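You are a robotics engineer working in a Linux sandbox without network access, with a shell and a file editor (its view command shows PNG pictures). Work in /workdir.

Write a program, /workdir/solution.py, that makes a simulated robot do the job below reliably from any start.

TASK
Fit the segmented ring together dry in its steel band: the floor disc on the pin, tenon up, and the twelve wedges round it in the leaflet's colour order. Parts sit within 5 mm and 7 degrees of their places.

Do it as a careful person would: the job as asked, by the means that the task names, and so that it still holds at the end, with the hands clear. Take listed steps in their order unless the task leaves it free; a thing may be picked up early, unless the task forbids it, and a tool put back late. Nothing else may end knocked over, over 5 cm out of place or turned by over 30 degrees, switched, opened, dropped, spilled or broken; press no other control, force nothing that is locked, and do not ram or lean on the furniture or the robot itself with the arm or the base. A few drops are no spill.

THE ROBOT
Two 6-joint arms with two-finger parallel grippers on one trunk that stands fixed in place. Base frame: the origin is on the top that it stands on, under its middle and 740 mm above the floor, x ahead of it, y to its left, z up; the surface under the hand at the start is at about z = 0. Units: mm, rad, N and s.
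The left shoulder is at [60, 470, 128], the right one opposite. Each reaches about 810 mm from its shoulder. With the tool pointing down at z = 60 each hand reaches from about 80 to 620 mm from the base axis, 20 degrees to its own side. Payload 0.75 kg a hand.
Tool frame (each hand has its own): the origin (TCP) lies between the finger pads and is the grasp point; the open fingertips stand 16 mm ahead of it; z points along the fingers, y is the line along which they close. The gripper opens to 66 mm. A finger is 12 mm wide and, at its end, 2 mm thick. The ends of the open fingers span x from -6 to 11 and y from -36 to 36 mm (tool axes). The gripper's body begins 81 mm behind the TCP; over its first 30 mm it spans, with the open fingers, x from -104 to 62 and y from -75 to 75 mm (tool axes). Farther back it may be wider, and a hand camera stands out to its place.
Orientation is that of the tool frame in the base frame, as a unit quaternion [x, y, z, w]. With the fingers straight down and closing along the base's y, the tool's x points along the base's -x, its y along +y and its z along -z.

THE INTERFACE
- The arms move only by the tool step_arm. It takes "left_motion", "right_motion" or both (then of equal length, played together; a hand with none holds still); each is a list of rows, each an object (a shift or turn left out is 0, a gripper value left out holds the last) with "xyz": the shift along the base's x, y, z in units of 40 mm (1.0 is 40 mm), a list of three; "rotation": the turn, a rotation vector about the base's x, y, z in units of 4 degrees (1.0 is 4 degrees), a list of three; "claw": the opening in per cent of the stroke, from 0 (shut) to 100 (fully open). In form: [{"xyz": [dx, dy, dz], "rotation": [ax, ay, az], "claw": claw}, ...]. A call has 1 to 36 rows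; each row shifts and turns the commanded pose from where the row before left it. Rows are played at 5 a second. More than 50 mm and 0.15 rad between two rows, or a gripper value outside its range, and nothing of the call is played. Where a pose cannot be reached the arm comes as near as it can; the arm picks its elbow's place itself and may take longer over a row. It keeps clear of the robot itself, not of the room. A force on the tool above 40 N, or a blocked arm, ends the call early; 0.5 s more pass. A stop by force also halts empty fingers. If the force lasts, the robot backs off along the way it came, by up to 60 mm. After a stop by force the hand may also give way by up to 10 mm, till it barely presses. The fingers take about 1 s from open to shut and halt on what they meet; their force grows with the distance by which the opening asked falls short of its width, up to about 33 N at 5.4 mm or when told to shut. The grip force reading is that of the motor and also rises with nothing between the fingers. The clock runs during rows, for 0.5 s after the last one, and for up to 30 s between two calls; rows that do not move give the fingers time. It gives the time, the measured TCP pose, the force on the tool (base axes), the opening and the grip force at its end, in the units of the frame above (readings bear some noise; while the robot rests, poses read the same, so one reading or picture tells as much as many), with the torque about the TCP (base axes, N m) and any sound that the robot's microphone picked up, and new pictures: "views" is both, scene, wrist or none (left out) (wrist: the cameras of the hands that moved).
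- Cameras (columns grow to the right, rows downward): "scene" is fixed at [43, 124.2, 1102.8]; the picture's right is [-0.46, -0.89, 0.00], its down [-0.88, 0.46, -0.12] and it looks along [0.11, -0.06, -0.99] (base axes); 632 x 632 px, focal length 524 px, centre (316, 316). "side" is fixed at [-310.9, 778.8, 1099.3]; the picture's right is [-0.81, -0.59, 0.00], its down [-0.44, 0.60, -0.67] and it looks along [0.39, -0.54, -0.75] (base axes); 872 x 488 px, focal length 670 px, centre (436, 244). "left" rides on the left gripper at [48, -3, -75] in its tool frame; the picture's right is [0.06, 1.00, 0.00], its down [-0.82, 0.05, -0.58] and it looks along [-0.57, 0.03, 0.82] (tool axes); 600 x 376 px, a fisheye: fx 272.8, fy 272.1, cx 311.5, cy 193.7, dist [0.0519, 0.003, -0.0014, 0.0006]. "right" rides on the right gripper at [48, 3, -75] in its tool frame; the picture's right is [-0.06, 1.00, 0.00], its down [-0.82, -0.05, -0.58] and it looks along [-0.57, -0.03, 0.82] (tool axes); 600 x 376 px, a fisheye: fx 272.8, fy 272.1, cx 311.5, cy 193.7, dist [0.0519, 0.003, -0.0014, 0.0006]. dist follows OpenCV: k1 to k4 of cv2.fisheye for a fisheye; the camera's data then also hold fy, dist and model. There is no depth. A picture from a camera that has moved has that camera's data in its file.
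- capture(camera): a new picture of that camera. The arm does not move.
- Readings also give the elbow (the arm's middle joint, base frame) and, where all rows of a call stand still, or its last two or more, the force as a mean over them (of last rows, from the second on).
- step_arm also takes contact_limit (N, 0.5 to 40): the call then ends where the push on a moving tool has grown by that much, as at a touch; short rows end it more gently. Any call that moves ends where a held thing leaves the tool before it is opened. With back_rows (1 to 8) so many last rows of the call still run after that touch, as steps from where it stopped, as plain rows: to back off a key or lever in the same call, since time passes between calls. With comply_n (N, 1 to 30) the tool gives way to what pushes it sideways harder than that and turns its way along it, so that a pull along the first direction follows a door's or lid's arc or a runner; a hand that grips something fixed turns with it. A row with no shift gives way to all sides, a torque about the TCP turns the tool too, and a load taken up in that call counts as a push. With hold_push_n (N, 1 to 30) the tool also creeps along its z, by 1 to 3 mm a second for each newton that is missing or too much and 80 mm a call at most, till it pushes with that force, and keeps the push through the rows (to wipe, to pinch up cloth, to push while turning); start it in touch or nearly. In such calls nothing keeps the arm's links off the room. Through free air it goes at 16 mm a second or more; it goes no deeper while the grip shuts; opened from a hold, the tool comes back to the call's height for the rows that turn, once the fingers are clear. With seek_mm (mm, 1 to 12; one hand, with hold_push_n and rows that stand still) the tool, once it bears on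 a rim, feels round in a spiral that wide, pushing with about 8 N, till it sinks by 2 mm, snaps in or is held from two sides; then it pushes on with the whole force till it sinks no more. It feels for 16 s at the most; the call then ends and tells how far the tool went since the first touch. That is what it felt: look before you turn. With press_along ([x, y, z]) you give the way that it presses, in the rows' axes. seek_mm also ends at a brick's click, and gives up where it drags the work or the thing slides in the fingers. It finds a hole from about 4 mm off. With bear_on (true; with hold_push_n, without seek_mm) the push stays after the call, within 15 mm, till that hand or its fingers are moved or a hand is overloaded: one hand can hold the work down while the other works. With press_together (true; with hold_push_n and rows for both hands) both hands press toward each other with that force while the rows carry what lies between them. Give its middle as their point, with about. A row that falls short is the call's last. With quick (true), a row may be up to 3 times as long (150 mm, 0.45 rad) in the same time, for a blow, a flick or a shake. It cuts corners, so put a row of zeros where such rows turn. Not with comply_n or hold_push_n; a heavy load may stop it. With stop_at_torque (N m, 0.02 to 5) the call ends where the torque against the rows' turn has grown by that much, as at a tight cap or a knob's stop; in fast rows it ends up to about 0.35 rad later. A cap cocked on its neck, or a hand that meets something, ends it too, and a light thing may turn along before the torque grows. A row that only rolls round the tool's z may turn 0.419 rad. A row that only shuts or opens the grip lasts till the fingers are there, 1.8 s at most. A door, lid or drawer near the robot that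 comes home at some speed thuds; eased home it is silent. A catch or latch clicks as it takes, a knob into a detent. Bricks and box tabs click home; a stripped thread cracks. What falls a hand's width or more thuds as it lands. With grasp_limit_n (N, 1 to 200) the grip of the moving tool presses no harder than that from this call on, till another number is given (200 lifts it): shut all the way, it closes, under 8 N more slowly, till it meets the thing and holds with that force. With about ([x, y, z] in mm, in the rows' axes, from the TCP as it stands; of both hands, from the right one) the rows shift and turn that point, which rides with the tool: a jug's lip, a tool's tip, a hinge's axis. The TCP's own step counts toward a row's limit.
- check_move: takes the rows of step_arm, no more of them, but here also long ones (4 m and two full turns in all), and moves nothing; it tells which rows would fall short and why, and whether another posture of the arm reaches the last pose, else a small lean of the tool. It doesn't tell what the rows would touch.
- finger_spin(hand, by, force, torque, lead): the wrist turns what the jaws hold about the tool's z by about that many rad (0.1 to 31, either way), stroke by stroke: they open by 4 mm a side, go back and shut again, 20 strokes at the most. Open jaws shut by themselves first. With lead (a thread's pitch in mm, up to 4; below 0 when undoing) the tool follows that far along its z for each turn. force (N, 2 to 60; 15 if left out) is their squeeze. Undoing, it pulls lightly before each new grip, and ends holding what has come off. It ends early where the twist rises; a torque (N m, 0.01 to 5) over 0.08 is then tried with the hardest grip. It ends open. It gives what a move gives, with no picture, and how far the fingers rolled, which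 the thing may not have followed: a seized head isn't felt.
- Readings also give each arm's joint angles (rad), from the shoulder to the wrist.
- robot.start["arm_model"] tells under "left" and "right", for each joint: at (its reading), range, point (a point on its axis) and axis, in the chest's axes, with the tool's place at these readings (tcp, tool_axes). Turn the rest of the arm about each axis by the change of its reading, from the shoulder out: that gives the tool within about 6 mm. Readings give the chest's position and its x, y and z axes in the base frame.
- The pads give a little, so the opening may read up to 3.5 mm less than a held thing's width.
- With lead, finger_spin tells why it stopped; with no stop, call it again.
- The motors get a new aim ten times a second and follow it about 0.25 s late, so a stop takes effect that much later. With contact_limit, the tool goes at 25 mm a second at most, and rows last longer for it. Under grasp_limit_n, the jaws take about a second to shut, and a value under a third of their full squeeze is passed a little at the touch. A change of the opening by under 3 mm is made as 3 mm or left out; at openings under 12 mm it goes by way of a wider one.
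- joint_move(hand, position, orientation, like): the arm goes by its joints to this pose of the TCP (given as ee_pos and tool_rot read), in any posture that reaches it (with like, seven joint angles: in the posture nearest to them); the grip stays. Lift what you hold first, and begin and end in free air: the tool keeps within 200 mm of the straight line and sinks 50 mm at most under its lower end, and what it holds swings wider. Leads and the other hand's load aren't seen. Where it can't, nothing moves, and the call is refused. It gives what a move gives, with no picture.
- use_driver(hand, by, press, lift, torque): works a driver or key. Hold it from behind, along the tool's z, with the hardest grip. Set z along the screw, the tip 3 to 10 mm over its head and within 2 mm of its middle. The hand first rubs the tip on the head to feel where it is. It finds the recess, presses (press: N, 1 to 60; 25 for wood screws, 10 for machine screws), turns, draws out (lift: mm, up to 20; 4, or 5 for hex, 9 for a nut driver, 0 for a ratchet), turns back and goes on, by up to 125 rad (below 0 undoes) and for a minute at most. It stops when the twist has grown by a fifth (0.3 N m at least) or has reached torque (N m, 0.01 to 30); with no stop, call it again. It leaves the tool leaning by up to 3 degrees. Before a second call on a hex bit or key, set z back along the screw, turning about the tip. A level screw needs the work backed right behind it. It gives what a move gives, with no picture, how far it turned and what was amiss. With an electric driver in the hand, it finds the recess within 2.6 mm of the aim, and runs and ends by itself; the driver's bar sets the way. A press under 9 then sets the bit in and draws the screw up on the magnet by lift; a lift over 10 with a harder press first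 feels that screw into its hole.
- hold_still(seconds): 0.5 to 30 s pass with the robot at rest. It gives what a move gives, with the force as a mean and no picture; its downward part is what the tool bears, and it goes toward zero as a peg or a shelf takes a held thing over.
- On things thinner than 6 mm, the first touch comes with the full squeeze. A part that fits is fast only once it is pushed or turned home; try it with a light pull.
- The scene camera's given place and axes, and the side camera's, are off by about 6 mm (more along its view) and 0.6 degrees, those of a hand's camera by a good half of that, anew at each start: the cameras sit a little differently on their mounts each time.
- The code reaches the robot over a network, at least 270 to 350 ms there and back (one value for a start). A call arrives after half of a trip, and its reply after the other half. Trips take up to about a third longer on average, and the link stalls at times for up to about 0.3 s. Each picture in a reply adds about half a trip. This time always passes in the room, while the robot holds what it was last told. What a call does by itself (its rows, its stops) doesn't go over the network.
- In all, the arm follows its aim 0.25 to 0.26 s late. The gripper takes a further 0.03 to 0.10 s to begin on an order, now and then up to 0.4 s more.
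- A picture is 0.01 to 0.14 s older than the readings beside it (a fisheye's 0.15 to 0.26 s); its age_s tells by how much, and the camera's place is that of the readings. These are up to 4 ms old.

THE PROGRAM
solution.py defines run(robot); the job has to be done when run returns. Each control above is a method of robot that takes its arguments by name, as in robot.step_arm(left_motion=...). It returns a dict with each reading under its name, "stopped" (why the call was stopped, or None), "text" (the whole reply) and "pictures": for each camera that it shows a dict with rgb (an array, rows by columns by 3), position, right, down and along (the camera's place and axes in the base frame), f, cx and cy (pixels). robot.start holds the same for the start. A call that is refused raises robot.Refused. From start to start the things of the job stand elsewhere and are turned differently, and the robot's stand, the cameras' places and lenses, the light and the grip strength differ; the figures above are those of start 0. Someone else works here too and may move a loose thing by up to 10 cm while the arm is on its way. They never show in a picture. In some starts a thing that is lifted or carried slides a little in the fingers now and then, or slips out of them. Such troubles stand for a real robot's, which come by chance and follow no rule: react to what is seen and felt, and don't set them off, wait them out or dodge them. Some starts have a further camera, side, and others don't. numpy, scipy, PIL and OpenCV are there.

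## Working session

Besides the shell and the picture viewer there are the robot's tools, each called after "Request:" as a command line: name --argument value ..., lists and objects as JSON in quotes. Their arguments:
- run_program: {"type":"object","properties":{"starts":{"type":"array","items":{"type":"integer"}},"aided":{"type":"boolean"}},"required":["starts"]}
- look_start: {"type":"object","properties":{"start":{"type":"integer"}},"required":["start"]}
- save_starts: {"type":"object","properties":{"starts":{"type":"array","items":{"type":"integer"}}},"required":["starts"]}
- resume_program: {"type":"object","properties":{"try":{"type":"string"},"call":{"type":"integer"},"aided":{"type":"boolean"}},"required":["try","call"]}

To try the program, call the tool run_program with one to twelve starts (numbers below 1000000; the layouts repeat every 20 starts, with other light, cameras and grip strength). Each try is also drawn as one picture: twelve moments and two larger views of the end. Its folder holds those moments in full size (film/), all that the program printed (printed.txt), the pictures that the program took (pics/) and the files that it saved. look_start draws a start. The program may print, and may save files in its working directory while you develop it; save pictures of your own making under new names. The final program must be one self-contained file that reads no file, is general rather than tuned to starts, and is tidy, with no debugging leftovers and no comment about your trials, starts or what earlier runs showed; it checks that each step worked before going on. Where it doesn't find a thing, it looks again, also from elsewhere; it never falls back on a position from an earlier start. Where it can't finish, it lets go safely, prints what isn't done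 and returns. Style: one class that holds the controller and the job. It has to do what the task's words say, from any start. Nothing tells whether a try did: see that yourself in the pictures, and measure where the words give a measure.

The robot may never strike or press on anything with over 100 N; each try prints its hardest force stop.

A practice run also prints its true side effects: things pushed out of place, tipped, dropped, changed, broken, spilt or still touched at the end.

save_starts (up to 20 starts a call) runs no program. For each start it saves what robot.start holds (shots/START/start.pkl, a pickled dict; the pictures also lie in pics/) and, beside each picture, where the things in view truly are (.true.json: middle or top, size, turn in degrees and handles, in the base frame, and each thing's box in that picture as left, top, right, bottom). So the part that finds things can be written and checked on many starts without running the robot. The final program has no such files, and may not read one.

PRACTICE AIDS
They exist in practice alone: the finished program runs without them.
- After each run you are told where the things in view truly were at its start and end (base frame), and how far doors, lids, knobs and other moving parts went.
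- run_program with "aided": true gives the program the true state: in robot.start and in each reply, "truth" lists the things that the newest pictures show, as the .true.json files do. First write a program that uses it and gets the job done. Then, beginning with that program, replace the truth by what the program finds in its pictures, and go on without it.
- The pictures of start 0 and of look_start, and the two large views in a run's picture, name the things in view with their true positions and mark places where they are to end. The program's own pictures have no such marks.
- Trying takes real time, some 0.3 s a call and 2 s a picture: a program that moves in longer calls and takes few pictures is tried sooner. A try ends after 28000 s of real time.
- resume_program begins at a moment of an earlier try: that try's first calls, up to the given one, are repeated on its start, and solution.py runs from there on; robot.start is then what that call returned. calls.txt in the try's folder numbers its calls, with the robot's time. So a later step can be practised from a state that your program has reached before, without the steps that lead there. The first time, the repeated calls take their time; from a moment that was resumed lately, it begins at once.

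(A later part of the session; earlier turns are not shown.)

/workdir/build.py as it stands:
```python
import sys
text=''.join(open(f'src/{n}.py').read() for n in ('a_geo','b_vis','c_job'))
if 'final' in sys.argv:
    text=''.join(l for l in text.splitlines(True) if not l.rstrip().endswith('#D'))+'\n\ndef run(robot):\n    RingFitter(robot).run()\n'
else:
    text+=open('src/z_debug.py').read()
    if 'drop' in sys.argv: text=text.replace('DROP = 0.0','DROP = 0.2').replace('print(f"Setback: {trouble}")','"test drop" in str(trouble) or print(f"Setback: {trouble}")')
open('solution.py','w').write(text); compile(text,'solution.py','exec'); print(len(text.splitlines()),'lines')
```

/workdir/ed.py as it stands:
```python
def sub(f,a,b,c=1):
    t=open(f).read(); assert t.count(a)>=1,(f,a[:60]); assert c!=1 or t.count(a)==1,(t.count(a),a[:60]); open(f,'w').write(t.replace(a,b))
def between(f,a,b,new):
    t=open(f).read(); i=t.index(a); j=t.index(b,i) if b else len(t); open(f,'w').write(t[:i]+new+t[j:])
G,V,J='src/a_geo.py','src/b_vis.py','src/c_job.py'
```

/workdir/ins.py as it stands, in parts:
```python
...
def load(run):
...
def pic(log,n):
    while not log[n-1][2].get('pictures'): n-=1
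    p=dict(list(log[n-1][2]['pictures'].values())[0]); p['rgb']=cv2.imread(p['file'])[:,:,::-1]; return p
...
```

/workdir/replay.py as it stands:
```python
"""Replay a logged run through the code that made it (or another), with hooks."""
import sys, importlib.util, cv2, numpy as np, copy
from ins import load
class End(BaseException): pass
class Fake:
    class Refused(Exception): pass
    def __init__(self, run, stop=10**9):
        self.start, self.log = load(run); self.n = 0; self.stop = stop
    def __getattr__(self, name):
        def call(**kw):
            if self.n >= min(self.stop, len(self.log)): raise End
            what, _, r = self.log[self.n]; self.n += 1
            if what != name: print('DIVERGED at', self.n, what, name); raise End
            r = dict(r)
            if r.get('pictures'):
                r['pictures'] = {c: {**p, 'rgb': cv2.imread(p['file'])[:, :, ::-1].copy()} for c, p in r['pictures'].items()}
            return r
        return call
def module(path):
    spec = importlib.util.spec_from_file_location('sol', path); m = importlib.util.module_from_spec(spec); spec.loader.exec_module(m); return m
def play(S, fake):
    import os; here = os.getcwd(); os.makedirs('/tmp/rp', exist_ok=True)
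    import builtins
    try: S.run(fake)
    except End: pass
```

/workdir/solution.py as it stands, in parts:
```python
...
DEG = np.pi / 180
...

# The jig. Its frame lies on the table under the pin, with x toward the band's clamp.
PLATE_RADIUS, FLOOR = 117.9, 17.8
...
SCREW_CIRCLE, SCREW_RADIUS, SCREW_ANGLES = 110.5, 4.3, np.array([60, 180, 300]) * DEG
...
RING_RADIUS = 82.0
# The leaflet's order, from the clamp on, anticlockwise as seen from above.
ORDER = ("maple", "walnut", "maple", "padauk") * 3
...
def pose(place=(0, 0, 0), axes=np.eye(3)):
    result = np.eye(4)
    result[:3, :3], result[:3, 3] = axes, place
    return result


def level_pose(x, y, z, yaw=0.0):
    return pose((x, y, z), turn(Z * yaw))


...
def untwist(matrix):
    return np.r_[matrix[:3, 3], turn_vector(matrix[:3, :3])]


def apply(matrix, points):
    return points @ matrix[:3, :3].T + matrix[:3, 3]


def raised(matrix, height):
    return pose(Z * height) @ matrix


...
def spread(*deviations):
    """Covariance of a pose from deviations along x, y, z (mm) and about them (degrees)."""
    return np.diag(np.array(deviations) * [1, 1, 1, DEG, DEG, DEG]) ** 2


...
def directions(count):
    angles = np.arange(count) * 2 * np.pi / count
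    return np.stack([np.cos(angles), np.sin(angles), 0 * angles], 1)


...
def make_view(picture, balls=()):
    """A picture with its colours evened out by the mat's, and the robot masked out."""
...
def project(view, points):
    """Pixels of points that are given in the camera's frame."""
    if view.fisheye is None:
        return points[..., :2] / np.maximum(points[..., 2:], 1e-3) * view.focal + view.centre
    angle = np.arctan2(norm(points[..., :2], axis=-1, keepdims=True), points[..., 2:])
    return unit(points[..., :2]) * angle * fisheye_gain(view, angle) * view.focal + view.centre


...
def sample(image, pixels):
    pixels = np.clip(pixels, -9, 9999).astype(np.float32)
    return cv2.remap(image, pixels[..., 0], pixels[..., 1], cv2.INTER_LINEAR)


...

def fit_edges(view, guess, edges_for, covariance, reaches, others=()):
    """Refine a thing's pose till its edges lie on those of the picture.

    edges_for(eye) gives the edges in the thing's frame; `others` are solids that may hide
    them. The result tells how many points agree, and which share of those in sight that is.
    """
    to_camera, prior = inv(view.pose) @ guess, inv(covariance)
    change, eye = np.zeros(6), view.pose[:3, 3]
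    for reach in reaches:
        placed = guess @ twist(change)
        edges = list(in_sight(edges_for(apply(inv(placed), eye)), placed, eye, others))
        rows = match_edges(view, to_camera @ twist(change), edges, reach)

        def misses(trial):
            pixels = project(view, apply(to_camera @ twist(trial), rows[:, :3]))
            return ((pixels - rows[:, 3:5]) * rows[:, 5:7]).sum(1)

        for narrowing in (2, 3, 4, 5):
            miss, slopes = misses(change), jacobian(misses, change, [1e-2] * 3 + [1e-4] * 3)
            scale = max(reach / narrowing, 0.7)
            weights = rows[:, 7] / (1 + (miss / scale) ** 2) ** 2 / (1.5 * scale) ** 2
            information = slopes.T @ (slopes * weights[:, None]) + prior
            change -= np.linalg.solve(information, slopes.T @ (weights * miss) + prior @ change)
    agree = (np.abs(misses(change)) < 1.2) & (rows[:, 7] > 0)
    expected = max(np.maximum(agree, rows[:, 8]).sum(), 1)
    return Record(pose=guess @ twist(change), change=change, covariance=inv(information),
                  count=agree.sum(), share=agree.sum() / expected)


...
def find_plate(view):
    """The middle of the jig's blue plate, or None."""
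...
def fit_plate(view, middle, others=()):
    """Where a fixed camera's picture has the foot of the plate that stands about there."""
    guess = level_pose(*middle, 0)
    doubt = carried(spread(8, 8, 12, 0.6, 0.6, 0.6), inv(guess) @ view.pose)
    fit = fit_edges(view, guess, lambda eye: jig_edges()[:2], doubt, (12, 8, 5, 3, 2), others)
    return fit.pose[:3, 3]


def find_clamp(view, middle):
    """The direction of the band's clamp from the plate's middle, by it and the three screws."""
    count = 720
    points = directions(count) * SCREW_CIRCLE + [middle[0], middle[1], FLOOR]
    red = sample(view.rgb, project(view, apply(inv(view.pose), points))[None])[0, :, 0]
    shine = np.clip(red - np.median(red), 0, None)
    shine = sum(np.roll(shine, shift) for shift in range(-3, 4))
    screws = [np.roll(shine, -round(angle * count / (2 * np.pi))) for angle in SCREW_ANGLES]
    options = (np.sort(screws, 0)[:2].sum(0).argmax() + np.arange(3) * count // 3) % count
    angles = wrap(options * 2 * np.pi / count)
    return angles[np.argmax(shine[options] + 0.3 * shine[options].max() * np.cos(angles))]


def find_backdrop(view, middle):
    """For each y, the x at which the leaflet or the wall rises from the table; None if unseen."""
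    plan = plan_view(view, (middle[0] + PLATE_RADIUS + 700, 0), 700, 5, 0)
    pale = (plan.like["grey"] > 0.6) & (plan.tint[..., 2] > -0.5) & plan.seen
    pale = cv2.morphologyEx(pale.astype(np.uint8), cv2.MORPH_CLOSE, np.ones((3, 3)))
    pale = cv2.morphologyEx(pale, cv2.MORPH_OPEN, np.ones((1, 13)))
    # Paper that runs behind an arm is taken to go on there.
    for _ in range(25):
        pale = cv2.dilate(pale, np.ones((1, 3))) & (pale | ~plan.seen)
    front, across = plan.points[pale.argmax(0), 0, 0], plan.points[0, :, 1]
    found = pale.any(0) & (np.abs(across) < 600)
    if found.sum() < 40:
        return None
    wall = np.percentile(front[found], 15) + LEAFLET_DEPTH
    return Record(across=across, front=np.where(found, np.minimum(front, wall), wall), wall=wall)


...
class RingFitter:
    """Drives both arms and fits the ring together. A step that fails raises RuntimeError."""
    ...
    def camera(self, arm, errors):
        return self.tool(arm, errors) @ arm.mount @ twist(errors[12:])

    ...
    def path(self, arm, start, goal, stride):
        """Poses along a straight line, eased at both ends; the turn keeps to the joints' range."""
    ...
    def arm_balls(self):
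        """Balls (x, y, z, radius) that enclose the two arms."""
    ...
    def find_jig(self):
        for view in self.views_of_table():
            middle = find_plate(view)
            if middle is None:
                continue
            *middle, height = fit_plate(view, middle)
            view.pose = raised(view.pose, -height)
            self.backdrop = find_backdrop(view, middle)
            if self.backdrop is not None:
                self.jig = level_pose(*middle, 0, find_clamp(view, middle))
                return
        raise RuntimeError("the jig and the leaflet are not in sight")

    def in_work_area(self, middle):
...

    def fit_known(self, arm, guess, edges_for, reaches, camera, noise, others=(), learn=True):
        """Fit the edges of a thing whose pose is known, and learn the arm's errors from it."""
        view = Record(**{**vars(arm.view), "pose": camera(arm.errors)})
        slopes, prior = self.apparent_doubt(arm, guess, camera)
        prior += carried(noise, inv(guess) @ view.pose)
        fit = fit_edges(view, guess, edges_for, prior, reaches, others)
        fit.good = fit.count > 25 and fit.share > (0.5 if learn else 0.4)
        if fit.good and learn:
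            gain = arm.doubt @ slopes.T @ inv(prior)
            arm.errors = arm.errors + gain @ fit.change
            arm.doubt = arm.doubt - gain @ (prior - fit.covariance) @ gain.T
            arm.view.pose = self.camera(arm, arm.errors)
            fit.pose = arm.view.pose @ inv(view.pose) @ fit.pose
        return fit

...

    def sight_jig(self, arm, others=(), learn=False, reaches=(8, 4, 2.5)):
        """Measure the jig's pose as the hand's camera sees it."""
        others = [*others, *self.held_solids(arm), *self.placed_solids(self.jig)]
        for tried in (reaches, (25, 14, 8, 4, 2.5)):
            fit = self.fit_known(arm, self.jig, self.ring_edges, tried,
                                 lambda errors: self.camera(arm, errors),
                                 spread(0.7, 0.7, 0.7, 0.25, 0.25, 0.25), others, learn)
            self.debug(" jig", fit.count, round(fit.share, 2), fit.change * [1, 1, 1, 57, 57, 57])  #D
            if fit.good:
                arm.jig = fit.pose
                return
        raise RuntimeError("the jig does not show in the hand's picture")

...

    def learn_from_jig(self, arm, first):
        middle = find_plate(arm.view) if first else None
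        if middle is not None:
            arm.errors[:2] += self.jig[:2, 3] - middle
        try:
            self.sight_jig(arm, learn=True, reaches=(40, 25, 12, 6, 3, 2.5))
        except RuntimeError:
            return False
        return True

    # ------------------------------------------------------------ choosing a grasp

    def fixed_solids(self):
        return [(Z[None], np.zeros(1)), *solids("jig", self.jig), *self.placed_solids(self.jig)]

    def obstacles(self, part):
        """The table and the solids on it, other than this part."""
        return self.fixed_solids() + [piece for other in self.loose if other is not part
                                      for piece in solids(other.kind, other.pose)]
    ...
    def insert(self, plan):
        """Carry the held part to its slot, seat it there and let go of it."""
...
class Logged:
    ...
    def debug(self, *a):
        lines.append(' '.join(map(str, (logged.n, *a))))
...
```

```bash
cd /workdir && cat > tmp/s1.py <<'EOF'
import sys,pickle; sys.path.insert(0,'.')
import numpy as np, cv2
from solution import *
from scipy.ndimage import uniform_filter1d
np.set_printoptions(precision=1,suppress=True,linewidth=220)
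def screw_shine(view, jig):
    """For each half degree round the jig, how brightly a spot of a screw's size stands out."""
    points = directions(720) * (SCREW_CIRCLE + np.arange(4))[:, None, None] + Z * FLOOR
    pixels = project(view, apply(inv(view.pose) @ jig, points))
    red = np.log(sample(view.rgb, pixels)[..., 0].mean(0) + 8)
    red[sample(view.free, pixels).min(0) < 0.99] = np.nan
    spot = sum(np.roll(red, shift) for shift in range(-4, 5)) / 9
    return np.nan_to_num(spot - np.maximum(np.roll(spot, 9), np.roll(spot, -9))).clip(0)
def turn_of(view,jig):
    shine=screw_shine(view,jig); turns=np.arange(-30,31)
    sc=sum(shine[round(a*360/np.pi)+turns] for a in SCREW_ANGLES)
    b=sc.argmax(); second=np.where(np.abs(turns-turns[b])>6,sc,0).max()
    return turns[b]/2,sc[b],second
if __name__=='__main__':
  res=pickle.load(open('/tmp/calviews.pkl','rb'))
  for run,vs in res.items():
    s=''
    for n,hand,v,jig in vs:
        v=Record(**v); v.rgb=v.rgb.astype(np.float32); v.free=v.free.astype(np.float32)
        t,a,b=turn_of(v,jig); s+=f' {hand[0]}{t:+.1f}({a*100:.0f},{b*100:.0f})'
    print(run[5:],s)
EOF
python3 tmp/s1.py
```

```text
018_start103  r+0.0(150,2) r+0.0(49,1) r+0.0(45,0) r+0.0(38,2) r+0.0(71,0) r+0.0(73,0) r-1.0(51,3) l+0.0(108,0) l-15.0(0,0) l+0.0(88,0) l+0.0(42,0) l-15.0(0,0) l+0.0(98,1) l+0.0(105,2)
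018_start109  r+0.0(182,2) r-15.0(0,0) r+0.0(41,0) r+0.0(33,1) r-15.0(0,0) r+0.0(115,4) r-0.5(109,0) l+0.0(155,3) l+0.0(64,2) l-15.0(0,0) l+0.0(42,2) l+0.0(55,0) l+0.0(90,0) l-1.0(37,9)
018_start114  r+0.0(48,0) r+0.0(52,1) r+0.0(118,1) r+0.0(38,1) r-15.0(0,0) r+0.0(117,2) r+0.0(127,1) l+0.0(79,1) l-15.0(0,0) l-1.0(55,0) l+0.0(46,1) l+13.0(1,0) l+0.0(102,0) l+0.0(48,0)
018_start121  r+0.0(107,0) r-15.0(0,0) r+0.0(42,1) r+0.0(12,3) r+0.5(94,0) r+0.0(46,1) r+0.0(63,0) l+0.0(80,3) l+0.0(49,0) l+0.0(78,0) l+0.0(49,0) l-0.5(70,1)
018_start122  r+0.0(180,1) r+0.0(55,0) r+9.5(0,0) r+0.0(39,3) r+0.0(84,1) r+0.0(130,2) r+0.0(77,0) l+0.0(122,1) l-15.0(0,0) l+0.0(85,0) l+0.0(41,0) l-15.0(0,0) l+0.0(41,0) l+0.0(106,5)
018_start127  r+0.0(193,0) r-15.0(0,0) r+0.0(34,0) r+0.0(32,4) r+2.0(4,0) r+0.0(117,0) r+0.0(79,1) l+0.0(158,0) l+0.0(61,1) l-15.0(0,0) l+0.0(38,1) l+0.0(60,0) l+0.0(85,2) l+0.0(65,12)
018_start138  r+0.0(149,3) r+0.0(54,2) r-15.0(0,0) r+0.0(36,0) r+0.0(72,2) r+0.0(82,0) r+0.0(17,4) l+0.0(77,0) l-9.5(0,0) l+0.0(86,1) l+0.0(37,1) l-15.0(0,0) l+0.0(42,0) l+0.0(124,1)
018_start140  r+0.0(155,1) r+0.0(56,1) r+0.0(47,0) r+0.0(38,1) r+0.0(74,0) r+0.0(81,0) r-0.5(20,6) l+0.0(78,0) l-9.5(1,0) l+0.0(94,0) l+0.0(43,0) l-15.0(0,0) l+0.0(39,0) l+0.0(125,1)
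018_start141  r+0.0(118,0) r-15.0(0,0) r+0.0(30,2) r+0.0(19,0) r+0.0(126,0) r+0.0(38,1) r+0.0(69,0) l+0.0(87,0) l+0.0(54,1) l+0.0(89,0) l+0.0(64,1) l+0.0(88,0)
018_start146  r-1.0(101,6) r+0.0(53,2) r+0.0(50,0) r+0.0(37,1) r+0.0(76,0) r+0.0(79,1) r+0.5(9,1) l+0.0(77,0) l-15.0(0,0) l+0.0(91,2) l+0.0(38,0) l-15.0(0,0) l+0.0(88,0) l+0.0(125,0)
018_start149  r+0.0(162,0) r-15.0(0,0) r+0.0(30,0) r+0.0(35,0) r+10.0(1,0) r+0.0(101,3) r+0.0(72,1) l+0.0(154,5) l+0.0(60,2) l+10.5(2,1) l+0.0(39,0) l+0.0(53,0) l+0.0(75,0) l-1.0(42,11)
018_start17  r+0.0(197,4) r+0.0(56,0) r+1.0(27,0) r+0.0(40,6) r+0.0(91,1) r+0.0(126,0) r-1.5(35,0) l+0.0(179,1) l-1.0(43,0) l+0.0(83,1) l+0.0(39,1) l-15.0(0,0) l+0.0(81,0) l+0.0(117,1)
019_start1  r+0.0(112,3) r-15.0(0,0) r+0.0(43,0) r+0.0(17,3) r+0.0(124,1) r+0.0(50,3) r+0.0(74,2) l+0.0(92,3) l+0.0(55,1) l+0.0(88,1) l+0.0(67,0) l-0.5(87,0)
019_start149  r+0.0(159,0) r-15.0(0,0) r+0.0(31,0) r+0.0(36,0) r+9.5(2,0) r+0.0(103,0) r+0.0(73,0) l+0.0(153,5) l+0.0(61,2) l+10.0(2,0) l+0.0(40,1) l+0.0(54,0) l+0.0(74,0) l+0.5(18,8)
019_start24  r+0.0(92,3) r+0.0(56,1) r+0.0(48,0) r+0.0(38,0) r+0.0(67,3) r-15.0(0,0) r+0.0(76,0) l+0.0(130,2) l+0.0(73,1) l+0.0(86,0) l+0.0(39,0) l-15.0(0,0) l+0.0(40,0) l+0.0(120,1)
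019_start25  r+0.0(174,0) r-9.5(1,0) r+0.0(44,0) r+0.0(36,3) r-15.0(0,0) r+0.0(111,0) r+0.0(114,4) l+0.0(76,0) l-15.0(0,0) l+0.0(90,0) l+0.0(42,0) l-15.0(0,0) l+0.0(90,1) l+0.0(125,0)
019_start28  r+0.0(164,5) r+0.0(52,1) r+0.0(48,1) r+0.0(41,3) r+0.0(74,0) r+0.0(83,0) r+0.0(23,0) l+0.0(125,2) l-11.5(0,0) l+0.0(98,0) l+0.0(46,0) l-15.0(0,0) l+0.5(88,1) l+0.0(125,0)
019_start29  r+0.0(171,1) r-15.0(0,0) r+0.0(44,2) r+0.0(35,3) r-15.0(0,0) r+0.0(108,3) r+0.0(74,0) l+0.0(129,2) l+0.0(57,0) l-15.0(0,0) l+0.0(38,1) l+0.0(51,0) l+0.0(87,0) l-0.5(19,8)
019_start30  r+0.0(48,0) r-15.0(0,0) r+0.0(44,1) r+0.0(36,2) r-15.0(0,0) r+0.0(125,4) r+0.0(135,1) l+0.0(174,1) l-15.0(1,0) l+0.0(47,0) l+0.0(47,0) l+0.0(52,0) l+0.0(98,0) l+0.0(55,0)
019_start33  r+0.0(45,0) r-15.0(0,0) r+0.0(42,0) r+0.0(35,1) r+10.5(0,0) r+0.0(110,4) r+0.0(123,1) l+0.0(171,0) l-12.5(0,0) l+0.0(48,0) l+0.0(44,1) l+0.0(52,0) l+0.0(92,0) l-0.5(38,4)
019_start35  r+0.0(123,0) r-15.0(0,0) r+0.0(38,1) r+0.0(36,0) r+2.0(11,0) r+0.0(117,1) r+0.0(82,0) l+0.0(143,1) l+0.0(60,0) l-15.0(0,0) l+0.0(40,0) l+0.0(54,0) l+0.0(40,0) l+0.0(69,6)
019_start39  r+0.0(132,1) r+0.0(56,1) r+0.0(44,0) r+0.0(38,0) r+0.0(61,1) r-15.0(0,0) r+0.0(61,0) l+1.5(57,0) l-15.0(0,0) l+0.0(77,0) l+0.0(34,1) l-15.0(0,0) l+0.0(44,0) l+0.0(100,0)
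019_start41  r+0.0(100,0) r-15.0(0,0) r+0.0(42,1) r-0.5(16,1) r+0.0(47,0) r+0.0(43,1) r+0.0(62,1) l+0.0(81,1) l+0.0(53,1) l+0.0(80,1) l+0.0(54,1) l+0.0(80,2)
019_start49  r+0.0(174,0) r-15.0(0,0) r+0.0(34,0) r+0.0(37,0) r+9.5(1,0) r+0.0(112,1) r+0.0(79,0) l+0.0(172,3) l+0.0(61,0) l-15.0(0,0) l+0.0(41,0) l+0.0(57,1) l+0.5(81,0) l+0.0(77,8)
020_start40  r+0.0(146,3) r+0.0(53,2) r+0.0(47,1) r+0.0(36,0) r+0.0(71,1) r+0.0(77,0) r-1.0(50,4) l+0.0(68,1) l-9.5(0,0) l+0.0(90,0) l+0.0(41,0) l-15.0(0,0) l+1.0(51,1) l+0.0(113,1)
020_start42  r+0.0(155,0) r+0.0(51,0) r+0.0(39,0) r+0.0(34,0) r-15.0(0,0) r+0.5(92,0) r+0.0(71,1) l+0.0(121,2) l-11.0(0,0) l+0.0(90,2) l+0.0(37,0) l-15.0(0,0) l+0.0(25,0) l+0.0(100,2)
020_start43  r+0.0(163,2) r+0.0(59,1) r+0.0(48,0) r+0.0(35,0) r+0.0(76,0) r+0.0(88,0) r+0.0(14,1) l-3.0(84,0) l-4.5(29,0) l-3.0(97,1) l-2.5(38,1) l-15.0(0,0) l-3.0(33,1) l-3.0(126,2)
020_start44  r-4.0(80,0) r-3.0(56,0) r-3.5(50,0) r-3.0(37,0) r-3.0(68,5) r-15.0(2,0) r-3.0(81,2) l+0.0(70,1) l+0.0(69,0) l+0.0(91,0) l+0.0(41,1) l-15.0(0,0) l+0.0(47,0) l+0.0(118,1)
020_start46  r+0.0(168,2) r+0.0(56,1) r+0.0(49,0) r+0.0(41,0) r+0.0(74,1) r+0.0(83,0) r+0.0(17,1) l+0.0(89,0) l-13.0(1,0) l+0.0(47,0) l+0.0(40,0) l-15.0(0,0) l+0.0(46,0) l+0.0(137,0)
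020_start47  r+0.0(123,0) r-15.0(0,0) r+0.0(40,0) r+0.0(35,1) r+2.0(8,0) r+0.0(129,1) r+0.0(84,0) l+0.0(156,0) l+0.0(60,1) l-15.0(0,0) l+0.0(39,1) l+0.0(53,0) l+0.0(82,0) l+0.0(19,7)
020_start51  r+4.5(40,0) r-13.5(1,0) r+4.0(41,0) r+4.0(34,1) r+13.0(1,0) r+4.0(114,3) r+4.0(78,1) l+0.0(176,0) l-15.0(0,0) l+0.0(45,0) l+0.0(42,2) l+0.0(50,0) l+0.0(94,0) l+0.0(52,2)
020_start56  r+0.0(87,1) r+0.0(44,0) r+0.0(95,0) r+0.0(27,3) r-15.0(0,0) r+0.0(93,3) r+0.0(110,1) l+0.0(64,0) l-15.0(0,0) l+0.0(42,2) l+0.0(44,1) l+14.0(1,0) l+0.0(76,0) l+0.0(38,0)
```

```bash
cd /workdir && cat > tmp/s2.py <<'EOF'
import sys,pickle,glob; sys.path.insert(0,'.')
import numpy as np, cv2
from solution import *
import solution as S
from ins import load,pic
np.set_printoptions(precision=1,suppress=True,linewidth=220)
def find_turn(view, jig, most):
    points = directions(720) * (SCREW_CIRCLE + np.arange(4))[:, None, None] + Z * FLOOR
    pixels = project(view, apply(inv(view.pose) @ jig, points))
    red = np.log(sample(view.rgb, pixels)[..., 0].mean(0) + 8)
    red[sample(view.free, pixels).min(0) < 0.99] = np.nan
    spot = sum(np.roll(red, shift) for shift in range(-4, 5)) / 9
    shine = np.nan_to_num(spot - np.maximum(np.roll(spot, 9), np.roll(spot, -9))).clip(0)
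    turns = np.arange(-2 * most, 2 * most)
    sc = sum(shine[round(2 * angle / DEG) + turns] for angle in SCREW_ANGLES)
    b=sc.argmax(); second=np.where(np.abs(turns-turns[b])>6,sc,0).max()
    return turns[b]/2,round(sc[b]*100),round(second*100)
def check(name,v):
    m=S.find_plate(v)
    if m is None: return f'{name} -'
    *m,h=S.fit_plate(v,m); v.pose=S.raised(v.pose,-h)
    t=find_turn(v,level_pose(*m,0),60)
    return f'{name} {t[0]:+.1f}({t[1]},{t[2]}) old {((S.find_clamp(v,m)/DEG+60)%120-60):+.1f}'
out=[]
for run in sorted(glob.glob('runs/01[01248]*')+glob.glob('runs/019*')+glob.glob('runs/02*')):
    st,log=load(run)
    n=[k+1 for k,l in enumerate(log) if l[0]=='capture'][0]
    r=[l[2] for l in log[:n] if 'left_elbow' in l[2]]
    class R: start=st
    J=S.RingFitter(R); J.reply=r[-1] if r else st
    out.append(check(run.split('start')[1],S.make_view(pic(log,n),J.arm_balls())))
print(' | '.join(out)); out=[]
for d in sorted(glob.glob('shots/1*')):
    st=pickle.load(open(d+'/start.pkl','rb'))
    class R: start=st
    J=S.RingFitter(R)
    if 'side' in st['pictures']: out.append(check(d[6:],S.make_view(st['pictures']['side'],J.arm_balls())))
print(' | '.join(out))
EOF
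python3 tmp/s2.py
```

```text
10 +1.0(206,6) old +0.5 | 4 +0.0(194,5) old +0.0 | 0 -0.5(175,6) old -0.5 | 1 +0.0(189,7) old +0.0 | 2 -0.5(212,3) old -0.5 | 3 +0.0(193,6) old +0.0 | 5 +0.5(232,7) old +0.0 | 6 +0.0(173,6) old +0.0 | 11 +0.0(217,4) old +0.0 | 13 +0.0(211,9) old +0.0 | 6 +0.0(173,6) old +0.0 | 7 +0.0(226,10) old +0.0 | 8 +0.5(197,5) old +0.0 | 9 +0.5(211,5) old +0.5 | 14 +0.5(231,11) old +1.0 | 15 +0.5(218,7) old +0.5 | 16 -0.5(214,3) old +0.0 | 17 +0.0(234,7) old +0.5 | 18 +0.5(199,8) old +0.5 | 19 +0.0(205,4) old -0.5 | 8 +0.5(197,5) old +0.0 | 9 +0.5(210,5) old +0.5 | 103 +0.0(170,6) old +0.0 | 109 +0.0(200,3) old +0.0 | 114 -0.5(244,6) old +0.0 | 121 -0.5(190,3) old -0.5 | 122 +0.0(184,3) old +0.5 | 127 +0.5(188,3) old +0.5 | 138 -0.5(189,10) old -0.5 | 140 +0.5(196,8) old -0.0 | 141 +0.5(205,4) old +1.0 | 146 +0.0(218,7) old +0.5 | 149 +0.5(235,3) old +0.5 | 17 +0.0(234,7) old +0.5 | 1 +0.0(189,7) old +0.0 | 149 +0.5(235,3) old +0.5 | 24 +0.0(214,6) old +0.0 | 25 +0.0(225,4) old +0.0 | 28 -1.0(209,8) old -0.5 | 29 -0.5(217,4) old -0.5 | 30 -0.5(234,6) old +0.0 | 33 +0.5(253,5) old +0.5 | 35 +0.0(167,3) old +0.0 | 39 +0.0(208,5) old +0.0 | 41 +0.5(187,6) old +0.5 | 49 -0.5(251,3) old -0.5 | 40 +0.0(187,3) old +0.0 | 42 +0.0(230,5) old +0.0 | 43 +0.5(207,5) old +0.0 | 44 -0.5(199,10) old +0.0 | 46 +0.0(202,8) old +0.5 | 47 +0.0(240,5) old +0.0 | 51 -0.5(197,6) old -0.5 | 56 +0.0(218,5) old +0.0
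1 +0.0(143,5) old -0.5 | 10 -0.5(34,3) old +1.0 | 100 +0.0(58,16) old -0.0 | 101 +0.0(123,32) old +0.0 | 102 +0.0(40,2) old -0.5 | 103 - | 104 - | 105 - | 106 +0.0(22,17) old +0.5 | 107 +0.5(120,26) old +0.5 | 108 +0.0(74,14) old -33.5 | 109 - | 11 - | 110 - | 111 -0.5(77,26) old -0.5 | 112 +0.0(110,18) old +0.0 | 113 +0.5(72,5) old +0.5 | 114 +0.5(41,9) old +1.5 | 115 +0.0(112,41) old -0.5 | 116 -0.5(30,6) old -0.5 | 117 +0.0(85,22) old -0.0 | 118 +0.0(192,9) old +0.0 | 119 - | 12 - | 120 +0.0(83,7) old +0.0 | 121 +0.0(110,24) old +0.0 | 122 +0.5(108,13) old +0.5 | 123 - | 124 +0.5(176,27) old +0.5 | 125 - | 126 +0.0(94,29) old +0.0 | 127 +0.0(112,25) old -0.0 | 128 -0.5(121,10) old +0.0 | 129 - | 13 -0.5(119,4) old -0.5 | 130 -0.5(105,15) old +0.0 | 131 - | 132 - | 133 +1.0(32,9) old -39.0 | 134 +0.0(87,30) old +0.0 | 135 - | 136 -0.5(65,13) old -1.0 | 137 +0.5(115,13) old +0.0 | 138 +0.5(162,17) old +0.0 | 139 - | 14 +0.0(64,28) old -1.5 | 140 - | 141 - | 142 +0.0(181,21) old +0.0 | 143 -0.5(37,3) old +2.5 | 144 +1.5(29,12) old -39.5 | 145 - | 146 +0.5(38,5) old -2.0 | 147 - | 148 +0.0(78,9) old +0.0 | 149 - | 15 - | 150 +0.0(39,8) old -1.0 | 151 - | 152 +0.0(91,30) old +0.0 | 153 - | 154 +0.0(158,27) old +0.5 | 155 +0.0(157,10) old -0.5 | 156 +0.5(92,25) old -0.5 | 157 -1.0(53,15) old -0.5 | 158 +0.0(109,16) old +0.5 | 159 +0.0(27,4) old +9.0 | 16 +0.5(87,21) old +0.0 | 17 -0.5(71,19) old -0.5 | 18 +0.0(125,28) old +0.5 | 19 +0.0(113,7) old +0.0
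```

```bash
cd /workdir && sed -n 524,660p runs/020_start51/debug.txt | grep -v "review" | cut -c1-170 | head -70
```

```text
259 INSPECT [-0.2  0.8  1.2  0.7  0.1 -0.5 -0.9 -1.2 -0.6 -1.4 -1.6 -0.   1.3] 0 1.0
262  locate maple 0.54 50 0.9 [381.8 -32.4  30.6]
262 seen maple [381.8 -32.4  30.6] 0.9 0 45.8 0.196379779404161
263  near 24 50 0.91 [ 0.3  0.6 -0.  -0.1 -0.5 -0.2]
264  near 0 46 0.96 [ 0.6 -0.4 -1.3  0.1  0.5  0.2]
266  held 38 0.93 [-0.1  0.2  0.9 -0.3  0.1  0.1]
266  jig 167 0.72 [ 0.  -0.2 -0.  -0.2  0.1 -0. ]
266 miss 30.0 [-0.9  0.7  0.3  0.   0.1  0.9] [-1.0, -0.9, 3.9]
268  jig 248 0.8 [-0.1  0.  -0.2 -0.2  0.1 -0. ]
268 SEAT 0 54 0.95 [-0.7  0.7  0.1 -0.   0.   0.6]
270  jig 345 0.75 [-0.1 -0.   0.3  0.  -0.   0. ]
272  jig 285 0.75 [ 0.1  0.3  0.1 -0.  -0.   0. ]
273  jig 277 0.79 [-0.3 -0.   0.2  0.  -0.  -0. ]
273 PLAN 3 3 left 1 0 () [297.7  49.6  46.9] [298.   49.1  46.8]
278  locate padauk 0.65 38 0.0 [305.2  50.1  29.9]
278  askew 0.65 43 0.76 [310.9  53.6  47.3] 84
278 seen padauk [310.9  53.6  47.3] 25.0 113 None inf
278 PLAN 3 None left 1 32 (0,) [312.5  61.6  61.2] False
281  locate padauk 0.69 66 0.0 [306.   50.   31.2]
281  askew 0.69 48 0.43 [307.6  54.2  51.9] 79
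281  locate padauk 0.7 66 0.0 [306.   50.   31.2]
281  askew 0.7 49 0.44 [307.6  54.2  51.9] 79
283  locate padauk 0.7 64 0.0 [305.4  49.4  30. ]
283  askew 0.7 63 0.67 [302.9  53.7  65. ] 88
283  locate padauk 0.7 63 0.0 [305.4  49.4  30. ]
283  askew 0.7 66 0.72 [303.   53.7  64.6] 89
283 PLAN 3 None right -1 -32 (0,) [303.8  49.9  81.2] False
287  locate padauk 0.33 6 0.0 [304.6  42.7  30.1]
287  askew 0.66 37 0.78 [299.3  45.2  34.7] 3
287 seen padauk [299.3  45.2  34.7] 44.2 115 40.8 inf
287 PLAN 3 3 left 1 0 () [296.7  46.1  51.7] [298.   49.1  46.8]
291  locate padauk 0.65 39 0.0 [305.   49.7  29.8]
291  askew 0.65 20 0.16 [310.8  51.5  45.4] 89
291  locate padauk 0.64 39 0.0 [305.   49.7  29.8]
291  askew 0.64 40 0.63 [310.8  53.3  48.9] 85
293  locate padauk 0.7 58 0.0 [305.7  49.9  31.2]
293  askew 0.7 53 0.55 [301.6  52.6  63.3] 90
293  locate padauk 0.7 58 0.0 [305.7  49.9  31.2]
293  askew 0.7 57 0.58 [308.8  49.6  38.6] 27
295  locate padauk 0.73 58 0.0 [305.7  50.1  31.6]
295  askew 0.73 61 0.73 [301.8  51.4  51.6] 80
295 PLAN 3 None left -1 -24 (0,) [303.2  53.6  68.6] False
296  locate padauk 0.68 70 0.0 [305.8  50.5  31.1]
296  askew 0.68 61 0.54 [304.6  54.5  36.8] 22
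296  locate padauk 0.68 70 0.0 [305.8  50.5  31. ]
296  askew 0.68 46 0.55 [304.8  50.   33.2] 55
298  locate padauk 0.7 59 0.0 [305.6  49.9  31.2]
298  askew 0.7 47 0.43 [303.7  52.1  48. ] 63
298  locate padauk 0.7 59 0.0 [305.6  49.9  31.2]
298  askew 0.7 46 0.44 [302.3  54.6  64.6] 88
300  locate padauk 0.71 58 0.0 [305.4  50.   32.3]
300  askew 0.71 55 0.85 [304.9  49.8  33.6] 3
303 survey [('p', 310.0, 50.0, 0.6)]
303 PLAN 3 3 left -1 0 () [312.8  49.6  46.8] [303.   49.1  46.8]
305  locate padauk 0.67 41 0.0 [307.1  49.8  30.6]
305  askew 0.68 59 0.71 [300.9  52.5  46.8] 80
305 seen padauk [300.9  52.5  46.8] 22.4 109 36.8 inf
305 PLAN 3 None left 1 -24 (0,) [299.4  54.8  63.7] False
307  locate padauk 0.67 71 0.0 [305.7  50.   30.5]
307  askew 0.67 69 0.64 [304.7  54.5  36.5] 25
307  locate padauk 0.66 71 0.0 [305.7  50.   30.5]
307  askew 0.66 68 0.62 [304.6  52.4  34. ] 22
309  locate padauk 0.7 62 0.0 [305.3  49.8  30.3]
309  askew 0.7 55 0.5 [301.1  54.   65.3] 88
309  locate padauk 0.7 61 0.0 [305.3  49.9  30.4]
309  askew 0.7 46 0.44 [301.3  54.7  64.6] 88
311  locate padauk 0.72 57 0.0 [305.5  50.2  32. ]
311  askew 0.72 55 0.85 [305.1  50.3  33.3] 2
311 PLAN 3 3 left 1 0 () [303.2  50.4  50.4] [298.   49.1  46.8]
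312  locate padauk 0.64 58 0.0 [305.9  50.1  30.9]
```

```bash
cd /workdir && cp -r src tmp/src_v20 && cat > tmp/e.py <<'EOF'
from ed import *
between(V,'def find_clamp(','def find_backdrop(','''def find_turn(view, jig, most):
    """How far the jig's screws are turned from that pose, by `most` degrees at most, or None."""
    points = directions(720) * (SCREW_CIRCLE + np.arange(4))[:, None, None] + Z * FLOOR
    pixels = project(view, apply(inv(view.pose) @ jig, points))
    red = np.log(sample(view.rgb, pixels)[..., 0].mean(0) + 8)
    red[sample(view.free, pixels).min(0) < 0.99] = np.nan
    spot = sum(np.roll(red, shift) for shift in range(-4, 5)) / 9
    shine = np.nan_to_num(spot - np.maximum(np.roll(spot, 9), np.roll(spot, -9))).clip(0)
    halves = np.arange(-2 * most, 2 * most)
    scores = sum(shine[round(2 * angle / DEG) + halves] for angle in SCREW_ANGLES)
    return halves[scores.argmax()] / 2 * DEG if scores.max() > 0.28 else None


''')
sub(V,'def fit_edges(view, guess, edges_for, covariance, reaches, others=()):','def fit_edges(view, guess, edges_for, covariance, reaches, others=(), start=None):')
sub(V,'''    edges_for(eye) gives the edges in the thing's frame; `others` are solids that may hide
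    them. The result tells how many points agree, and which share of those in sight that is.
''','''    edges_for(eye) gives the edges in the thing's frame; `others` are solids that may hide
    them. The search begins at the pose `start`, if one is given. The result tells how many
    points agree, and which share of those in sight that is.
''')
sub(V,'''    change, eye = np.zeros(6), view.pose[:3, 3]
''','''    change, eye = np.zeros(6) if start is None else untwist(inv(guess) @ start), view.pose[:3, 3]
''')
sub(G,"# The jig. Its frame lies on the table under the pin, with x toward the band's clamp.",
      "# The jig. Its frame lies on the table under the pin, with x halfway between two of its screws.")
sub(G,"# The leaflet's order, from the clamp on, anticlockwise as seen from above.",
      "# The leaflet's order, anticlockwise from above. It begins at the band's clamp, which is halfway\n# between two screws, and repeats as the screws do.")
sub(J,'''            self.backdrop = find_backdrop(view, middle)
            if self.backdrop is not None:
                self.jig = level_pose(*middle, 0, find_clamp(view, middle))
                return
''','''            self.backdrop = find_backdrop(view, middle)
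            yaw = find_turn(view, level_pose(*middle, 0), 60)
            if self.backdrop is not None and yaw is not None:
                self.jig = level_pose(*middle, 0, yaw)
                return
''')
sub(J,'''    def fit_known(self, arm, guess, edges_for, reaches, camera, noise, others=(), learn=True):
''','''    def fit_known(self, arm, guess, edges_for, reaches, camera, noise, learn=True, **options):
''')
sub(J,'fit = fit_edges(view, guess, edges_for, prior, reaches, others)','fit = fit_edges(view, guess, edges_for, prior, reaches, **options)')
sub(J,'def sight_jig(self, arm, others=(), learn=False, reaches=(8, 4, 2.5)):','def sight_jig(self, arm, others=(), learn=False, reaches=(8, 4, 2.5), start=None):')
sub(J,'''                                 spread(0.7, 0.7, 0.7, 0.25, 0.25, 0.25), others, learn)
''','''                                 spread(0.7, 0.7, 0.7, 0.25, 0.25, 0.25), learn,
                                 others=others, start=start)
''')
between(J,'    def learn_from_jig(','    # ------------------------------------------------------------ choosing','''    def learn_from_jig(self, arm, first):
        """Find the jig's rims and then its screws, and learn from both. False if that fails."""
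        middle = find_plate(arm.view) if first else None
        if middle is not None:
            arm.errors[:2] += self.jig[:2, 3] - middle
            arm.view.pose = self.camera(arm, arm.errors)
        with suppress(RuntimeError):
            self.sight_jig(arm, reaches=(40, 25, 12, 6, 3, 2.5))
            yaw = find_turn(arm.view, arm.jig, 15)
            self.debug("turn", yaw and yaw / DEG)  #D
            if yaw is not None or not first:
                self.sight_jig(arm, learn=True, start=arm.jig @ level_pose(0, 0, 0, yaw or 0))
                return True
        return False

''')
EOF
PYTHONPATH=. python3 tmp/e.py && python3 build.py && cat > tmp/r3.py <<'EOF'
import sys,glob,pickle; sys.path.insert(0,'.')
from replay import *
from multiprocessing import Pool
np.set_printoptions(precision=1,suppress=True,linewidth=220)
def one(run):
    """Feed the logged calibration pictures to the new code."""
    O=module(run+'/solution.py'); F=Fake(run,60); shots=[]; keep={}
    lj=O.RingFitter.learn_from_jig
    def hook(self,arm,first):
        if first and arm.hand not in keep: keep[arm.hand]=copy.deepcopy(arm)
        shots.append((arm.hand,arm.angles.copy(),copy.copy(arm.view))); keep['job']=self
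        return lj(self,arm,first)
    O.RingFitter.learn_from_jig=hook
    def stop(self,slot): raise End
    O.RingFitter.fill=stop
    play(O,F)
    S=module('solution.py'); lines=[]
    S.RingFitter.debug=lambda self,*a: lines.append(a)
    class R: start=F.start
    J=S.RingFitter(R); J.jig=keep['job'].jig; s=run[5:]
    for hand in ('right','left'):
        arm=keep[hand]; known=0; s+=' | '+hand[0]
        for h,ang,v in shots:
            if h!=hand: continue
            arm.angles=ang; arm.view=v; v.pose=J.camera(arm,arm.errors); del lines[:]
            ok=J.learn_from_jig(arm,not known); known+=ok
            t=[l[1] for l in lines if l[0]=='turn']; after=S.find_turn(arm.view,arm.jig,15) if ok else None
            s+=' '+('X' if not ok else '')+(f'{t[0]:+.1f}' if t and t[0] is not None else '-')+('' if not after else f'>{after/S.DEG:+.1f}')
        old=[a for a in keep['job'].arms if a.hand==hand][0]
        s+=f' d={np.abs((arm.errors-old.errors)[3:12]).max()/S.DEG:.1f}'
    return s
if __name__=='__main__':
    cv2.setNumThreads(1)
    with Pool(2) as p: print('\n'.join(p.map(one,sorted(glob.glob('runs/01[89]*')+glob.glob('runs/020*')))))
EOF
python3 tmp/r3.py
```

```text
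1830 lines
018_start103 | r +0.0 +0.0 +0.0 +0.0 +0.0 +0.0 -1.0>-1.0 d=0.0 | l +0.0 - +0.0 +0.0 - +0.0 +0.0 d=0.0
018_start109 | r +0.0 - +0.0 +0.0 - +0.0 -0.5>-0.5 d=0.0 | l +0.0 +0.0 - +0.0 +0.0 +0.0 -1.0>-1.0 d=0.0
018_start114 | r +0.0 +0.0 +0.0 +0.0 - +0.0 +0.0 d=0.0 | l +0.0 - -1.0>-1.0 +0.0 - +0.0 +0.0 d=0.0
018_start121 | r +0.0 - +0.0 - +0.5>+0.5 +0.0 +0.0 d=0.0 | l +0.0 +0.0 +0.0 +0.0 -0.5>-0.5 d=0.0
018_start122 | r +0.0 +0.0 - +0.0 +0.0 +0.0 +0.0 d=0.0 | l +0.0 - +0.0 +0.0 - +0.0 +0.0 d=0.0
018_start127 | r +0.0 - +0.0 +0.0 - +0.0 +0.0 d=0.0 | l +0.0 +0.0 - +0.0 +0.0 +0.0 +0.0 d=0.0
018_start138 | r +0.0 +0.0 - +0.0 +0.0 +0.0 - d=0.0 | l +0.0 - +0.0 +0.0 - +0.0 +0.0 d=0.0
018_start140 | r +0.0 +0.0 +0.0 +0.0 +0.0 +0.0 - d=0.0 | l +0.0 - +0.0 +0.0 - +0.0 +0.0 d=0.0
018_start141 | r +0.0 - +0.0 - +0.0 +0.0 +0.0 d=0.0 | l +0.0 +0.0 +0.0 +0.0 +0.0 d=0.0
018_start146 | r -1.0>-1.0 +0.0 +0.0 +0.0 +0.0 +0.0 - d=0.0 | l +0.0 - +0.0 +0.0 - +0.0 +0.0 d=0.0
018_start149 | r +0.0 - +0.0 +0.0 - +0.0 +0.0 d=0.0 | l +0.0 +0.0 - +0.0 +0.0 +0.0 -1.0>-1.0 d=0.0
018_start17 | r +0.0 +0.0 - +0.0 +0.0 +0.0 -1.5>-1.5 d=0.0 | l +0.0 -1.0>-1.0 +0.0 +0.0 - +0.0 +0.0 d=0.0
019_start1 | r +0.0 - +0.0 - +0.0 +0.0 +0.0 d=0.0 | l +0.0 +0.0 +0.0 +0.0 -0.5 d=0.0
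019_start149 | r +0.0 - +0.0 +0.0 - +0.0 +0.0 d=0.0 | l +0.0 +0.0 - +0.0 +0.0 +0.0 - d=0.0
019_start24 | r +0.0 +0.0 +0.0 +0.0 +0.0 - +0.0 d=0.0 | l +0.0 +0.0 +0.0 +0.0 - +0.0 +0.0 d=0.0
019_start25 | r +0.0 - +0.0 +0.0 - +0.0 +0.0 d=0.0 | l +0.0 - +0.0 +0.0 - +0.0 +0.0 d=0.0
019_start28 | r +0.0 +0.0 +0.0 +0.0 +0.0 +0.0 - d=0.0 | l +0.0 - +0.0 +0.0 - +0.5>+0.5 +0.0 d=0.0
019_start29 | r +0.0 - +0.0 +0.0 - +0.0 +0.0 d=0.0 | l +0.0 +0.0 - +0.0 +0.0 +0.0 - d=0.0
019_start30 | r +0.0 - +0.0 +0.0 - +0.0 +0.0 d=0.0 | l +0.0 - +0.0 +0.0 +0.0 +0.0 +0.0 d=0.0
019_start33 | r +0.0 - +0.0 +0.0 - +0.0 +0.0 d=0.0 | l +0.0 - +0.0 +0.0 +0.0 +0.0 -0.5>-0.5 d=0.0
019_start35 | r +0.0 - +0.0 +0.0 - +0.0 +0.0 d=0.0 | l +0.0 +0.0 - +0.0 +0.0 +0.0 +0.0 d=0.0
019_start39 | r +0.0 +0.0 +0.0 +0.0 +0.0 - +0.0 d=0.0 | l +1.5 - +0.0 +0.0 - +0.0 +0.0 d=0.0
019_start41 | r +0.0 - +0.0 - +0.0 +0.0 +0.0 d=0.0 | l +0.0 +0.0 +0.0 +0.0 +0.0 d=0.0
019_start49 | r +0.0 - +0.0 +0.0 - +0.0 +0.0 d=0.0 | l +0.0 +0.0 - +0.0 +0.0 +0.5>+0.5 +0.0 d=0.0
020_start40 | r +0.0 +0.0 +0.0 +0.0 +0.0 +0.0 -1.0>-1.0 d=0.0 | l +0.0 - +0.0 +0.0 - +1.0>+1.0 +0.0 d=0.0
020_start42 | r +0.0 +0.0 +0.0 +0.0 - +0.5>+0.5 +0.0 d=0.0 | l +0.0 - +0.0 +0.0 - - +0.0 d=0.0
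020_start43 | r +0.0 +0.0 +0.0 +0.0 +0.0 +0.0 - d=0.0 | l -3.0 - +0.0 +0.0 - +0.0 +0.0 d=2.1
020_start44 | r -4.0 +0.0 +0.0 +0.0 +0.0 - +0.0 d=2.2 | l +0.0 +0.0 +0.0 +0.0 - +0.0 +0.0 d=0.0
020_start46 | r +0.0 +0.0 +0.0 +0.0 +0.0 +0.0 - d=0.0 | l +0.0 - +0.0 +0.0 - +0.0 +0.0 d=0.0
020_start47 | r +0.0 - +0.0 +0.0 - +0.0 +0.0 d=0.0 | l +0.0 +0.0 - +0.0 +0.0 +0.0 - d=0.0
020_start51 | r +4.5 - +0.0 +0.0 - +0.0 +0.0 d=2.7 | l +0.0 - +0.0 +0.0 +0.0 +0.0 +0.0 d=0.0
020_start56 | r +0.0 +0.0 +0.0 - - +0.0 +0.0 d=0.0 | l +0.0 - +0.0 +0.0 - +0.0 +0.0 d=0.0
```

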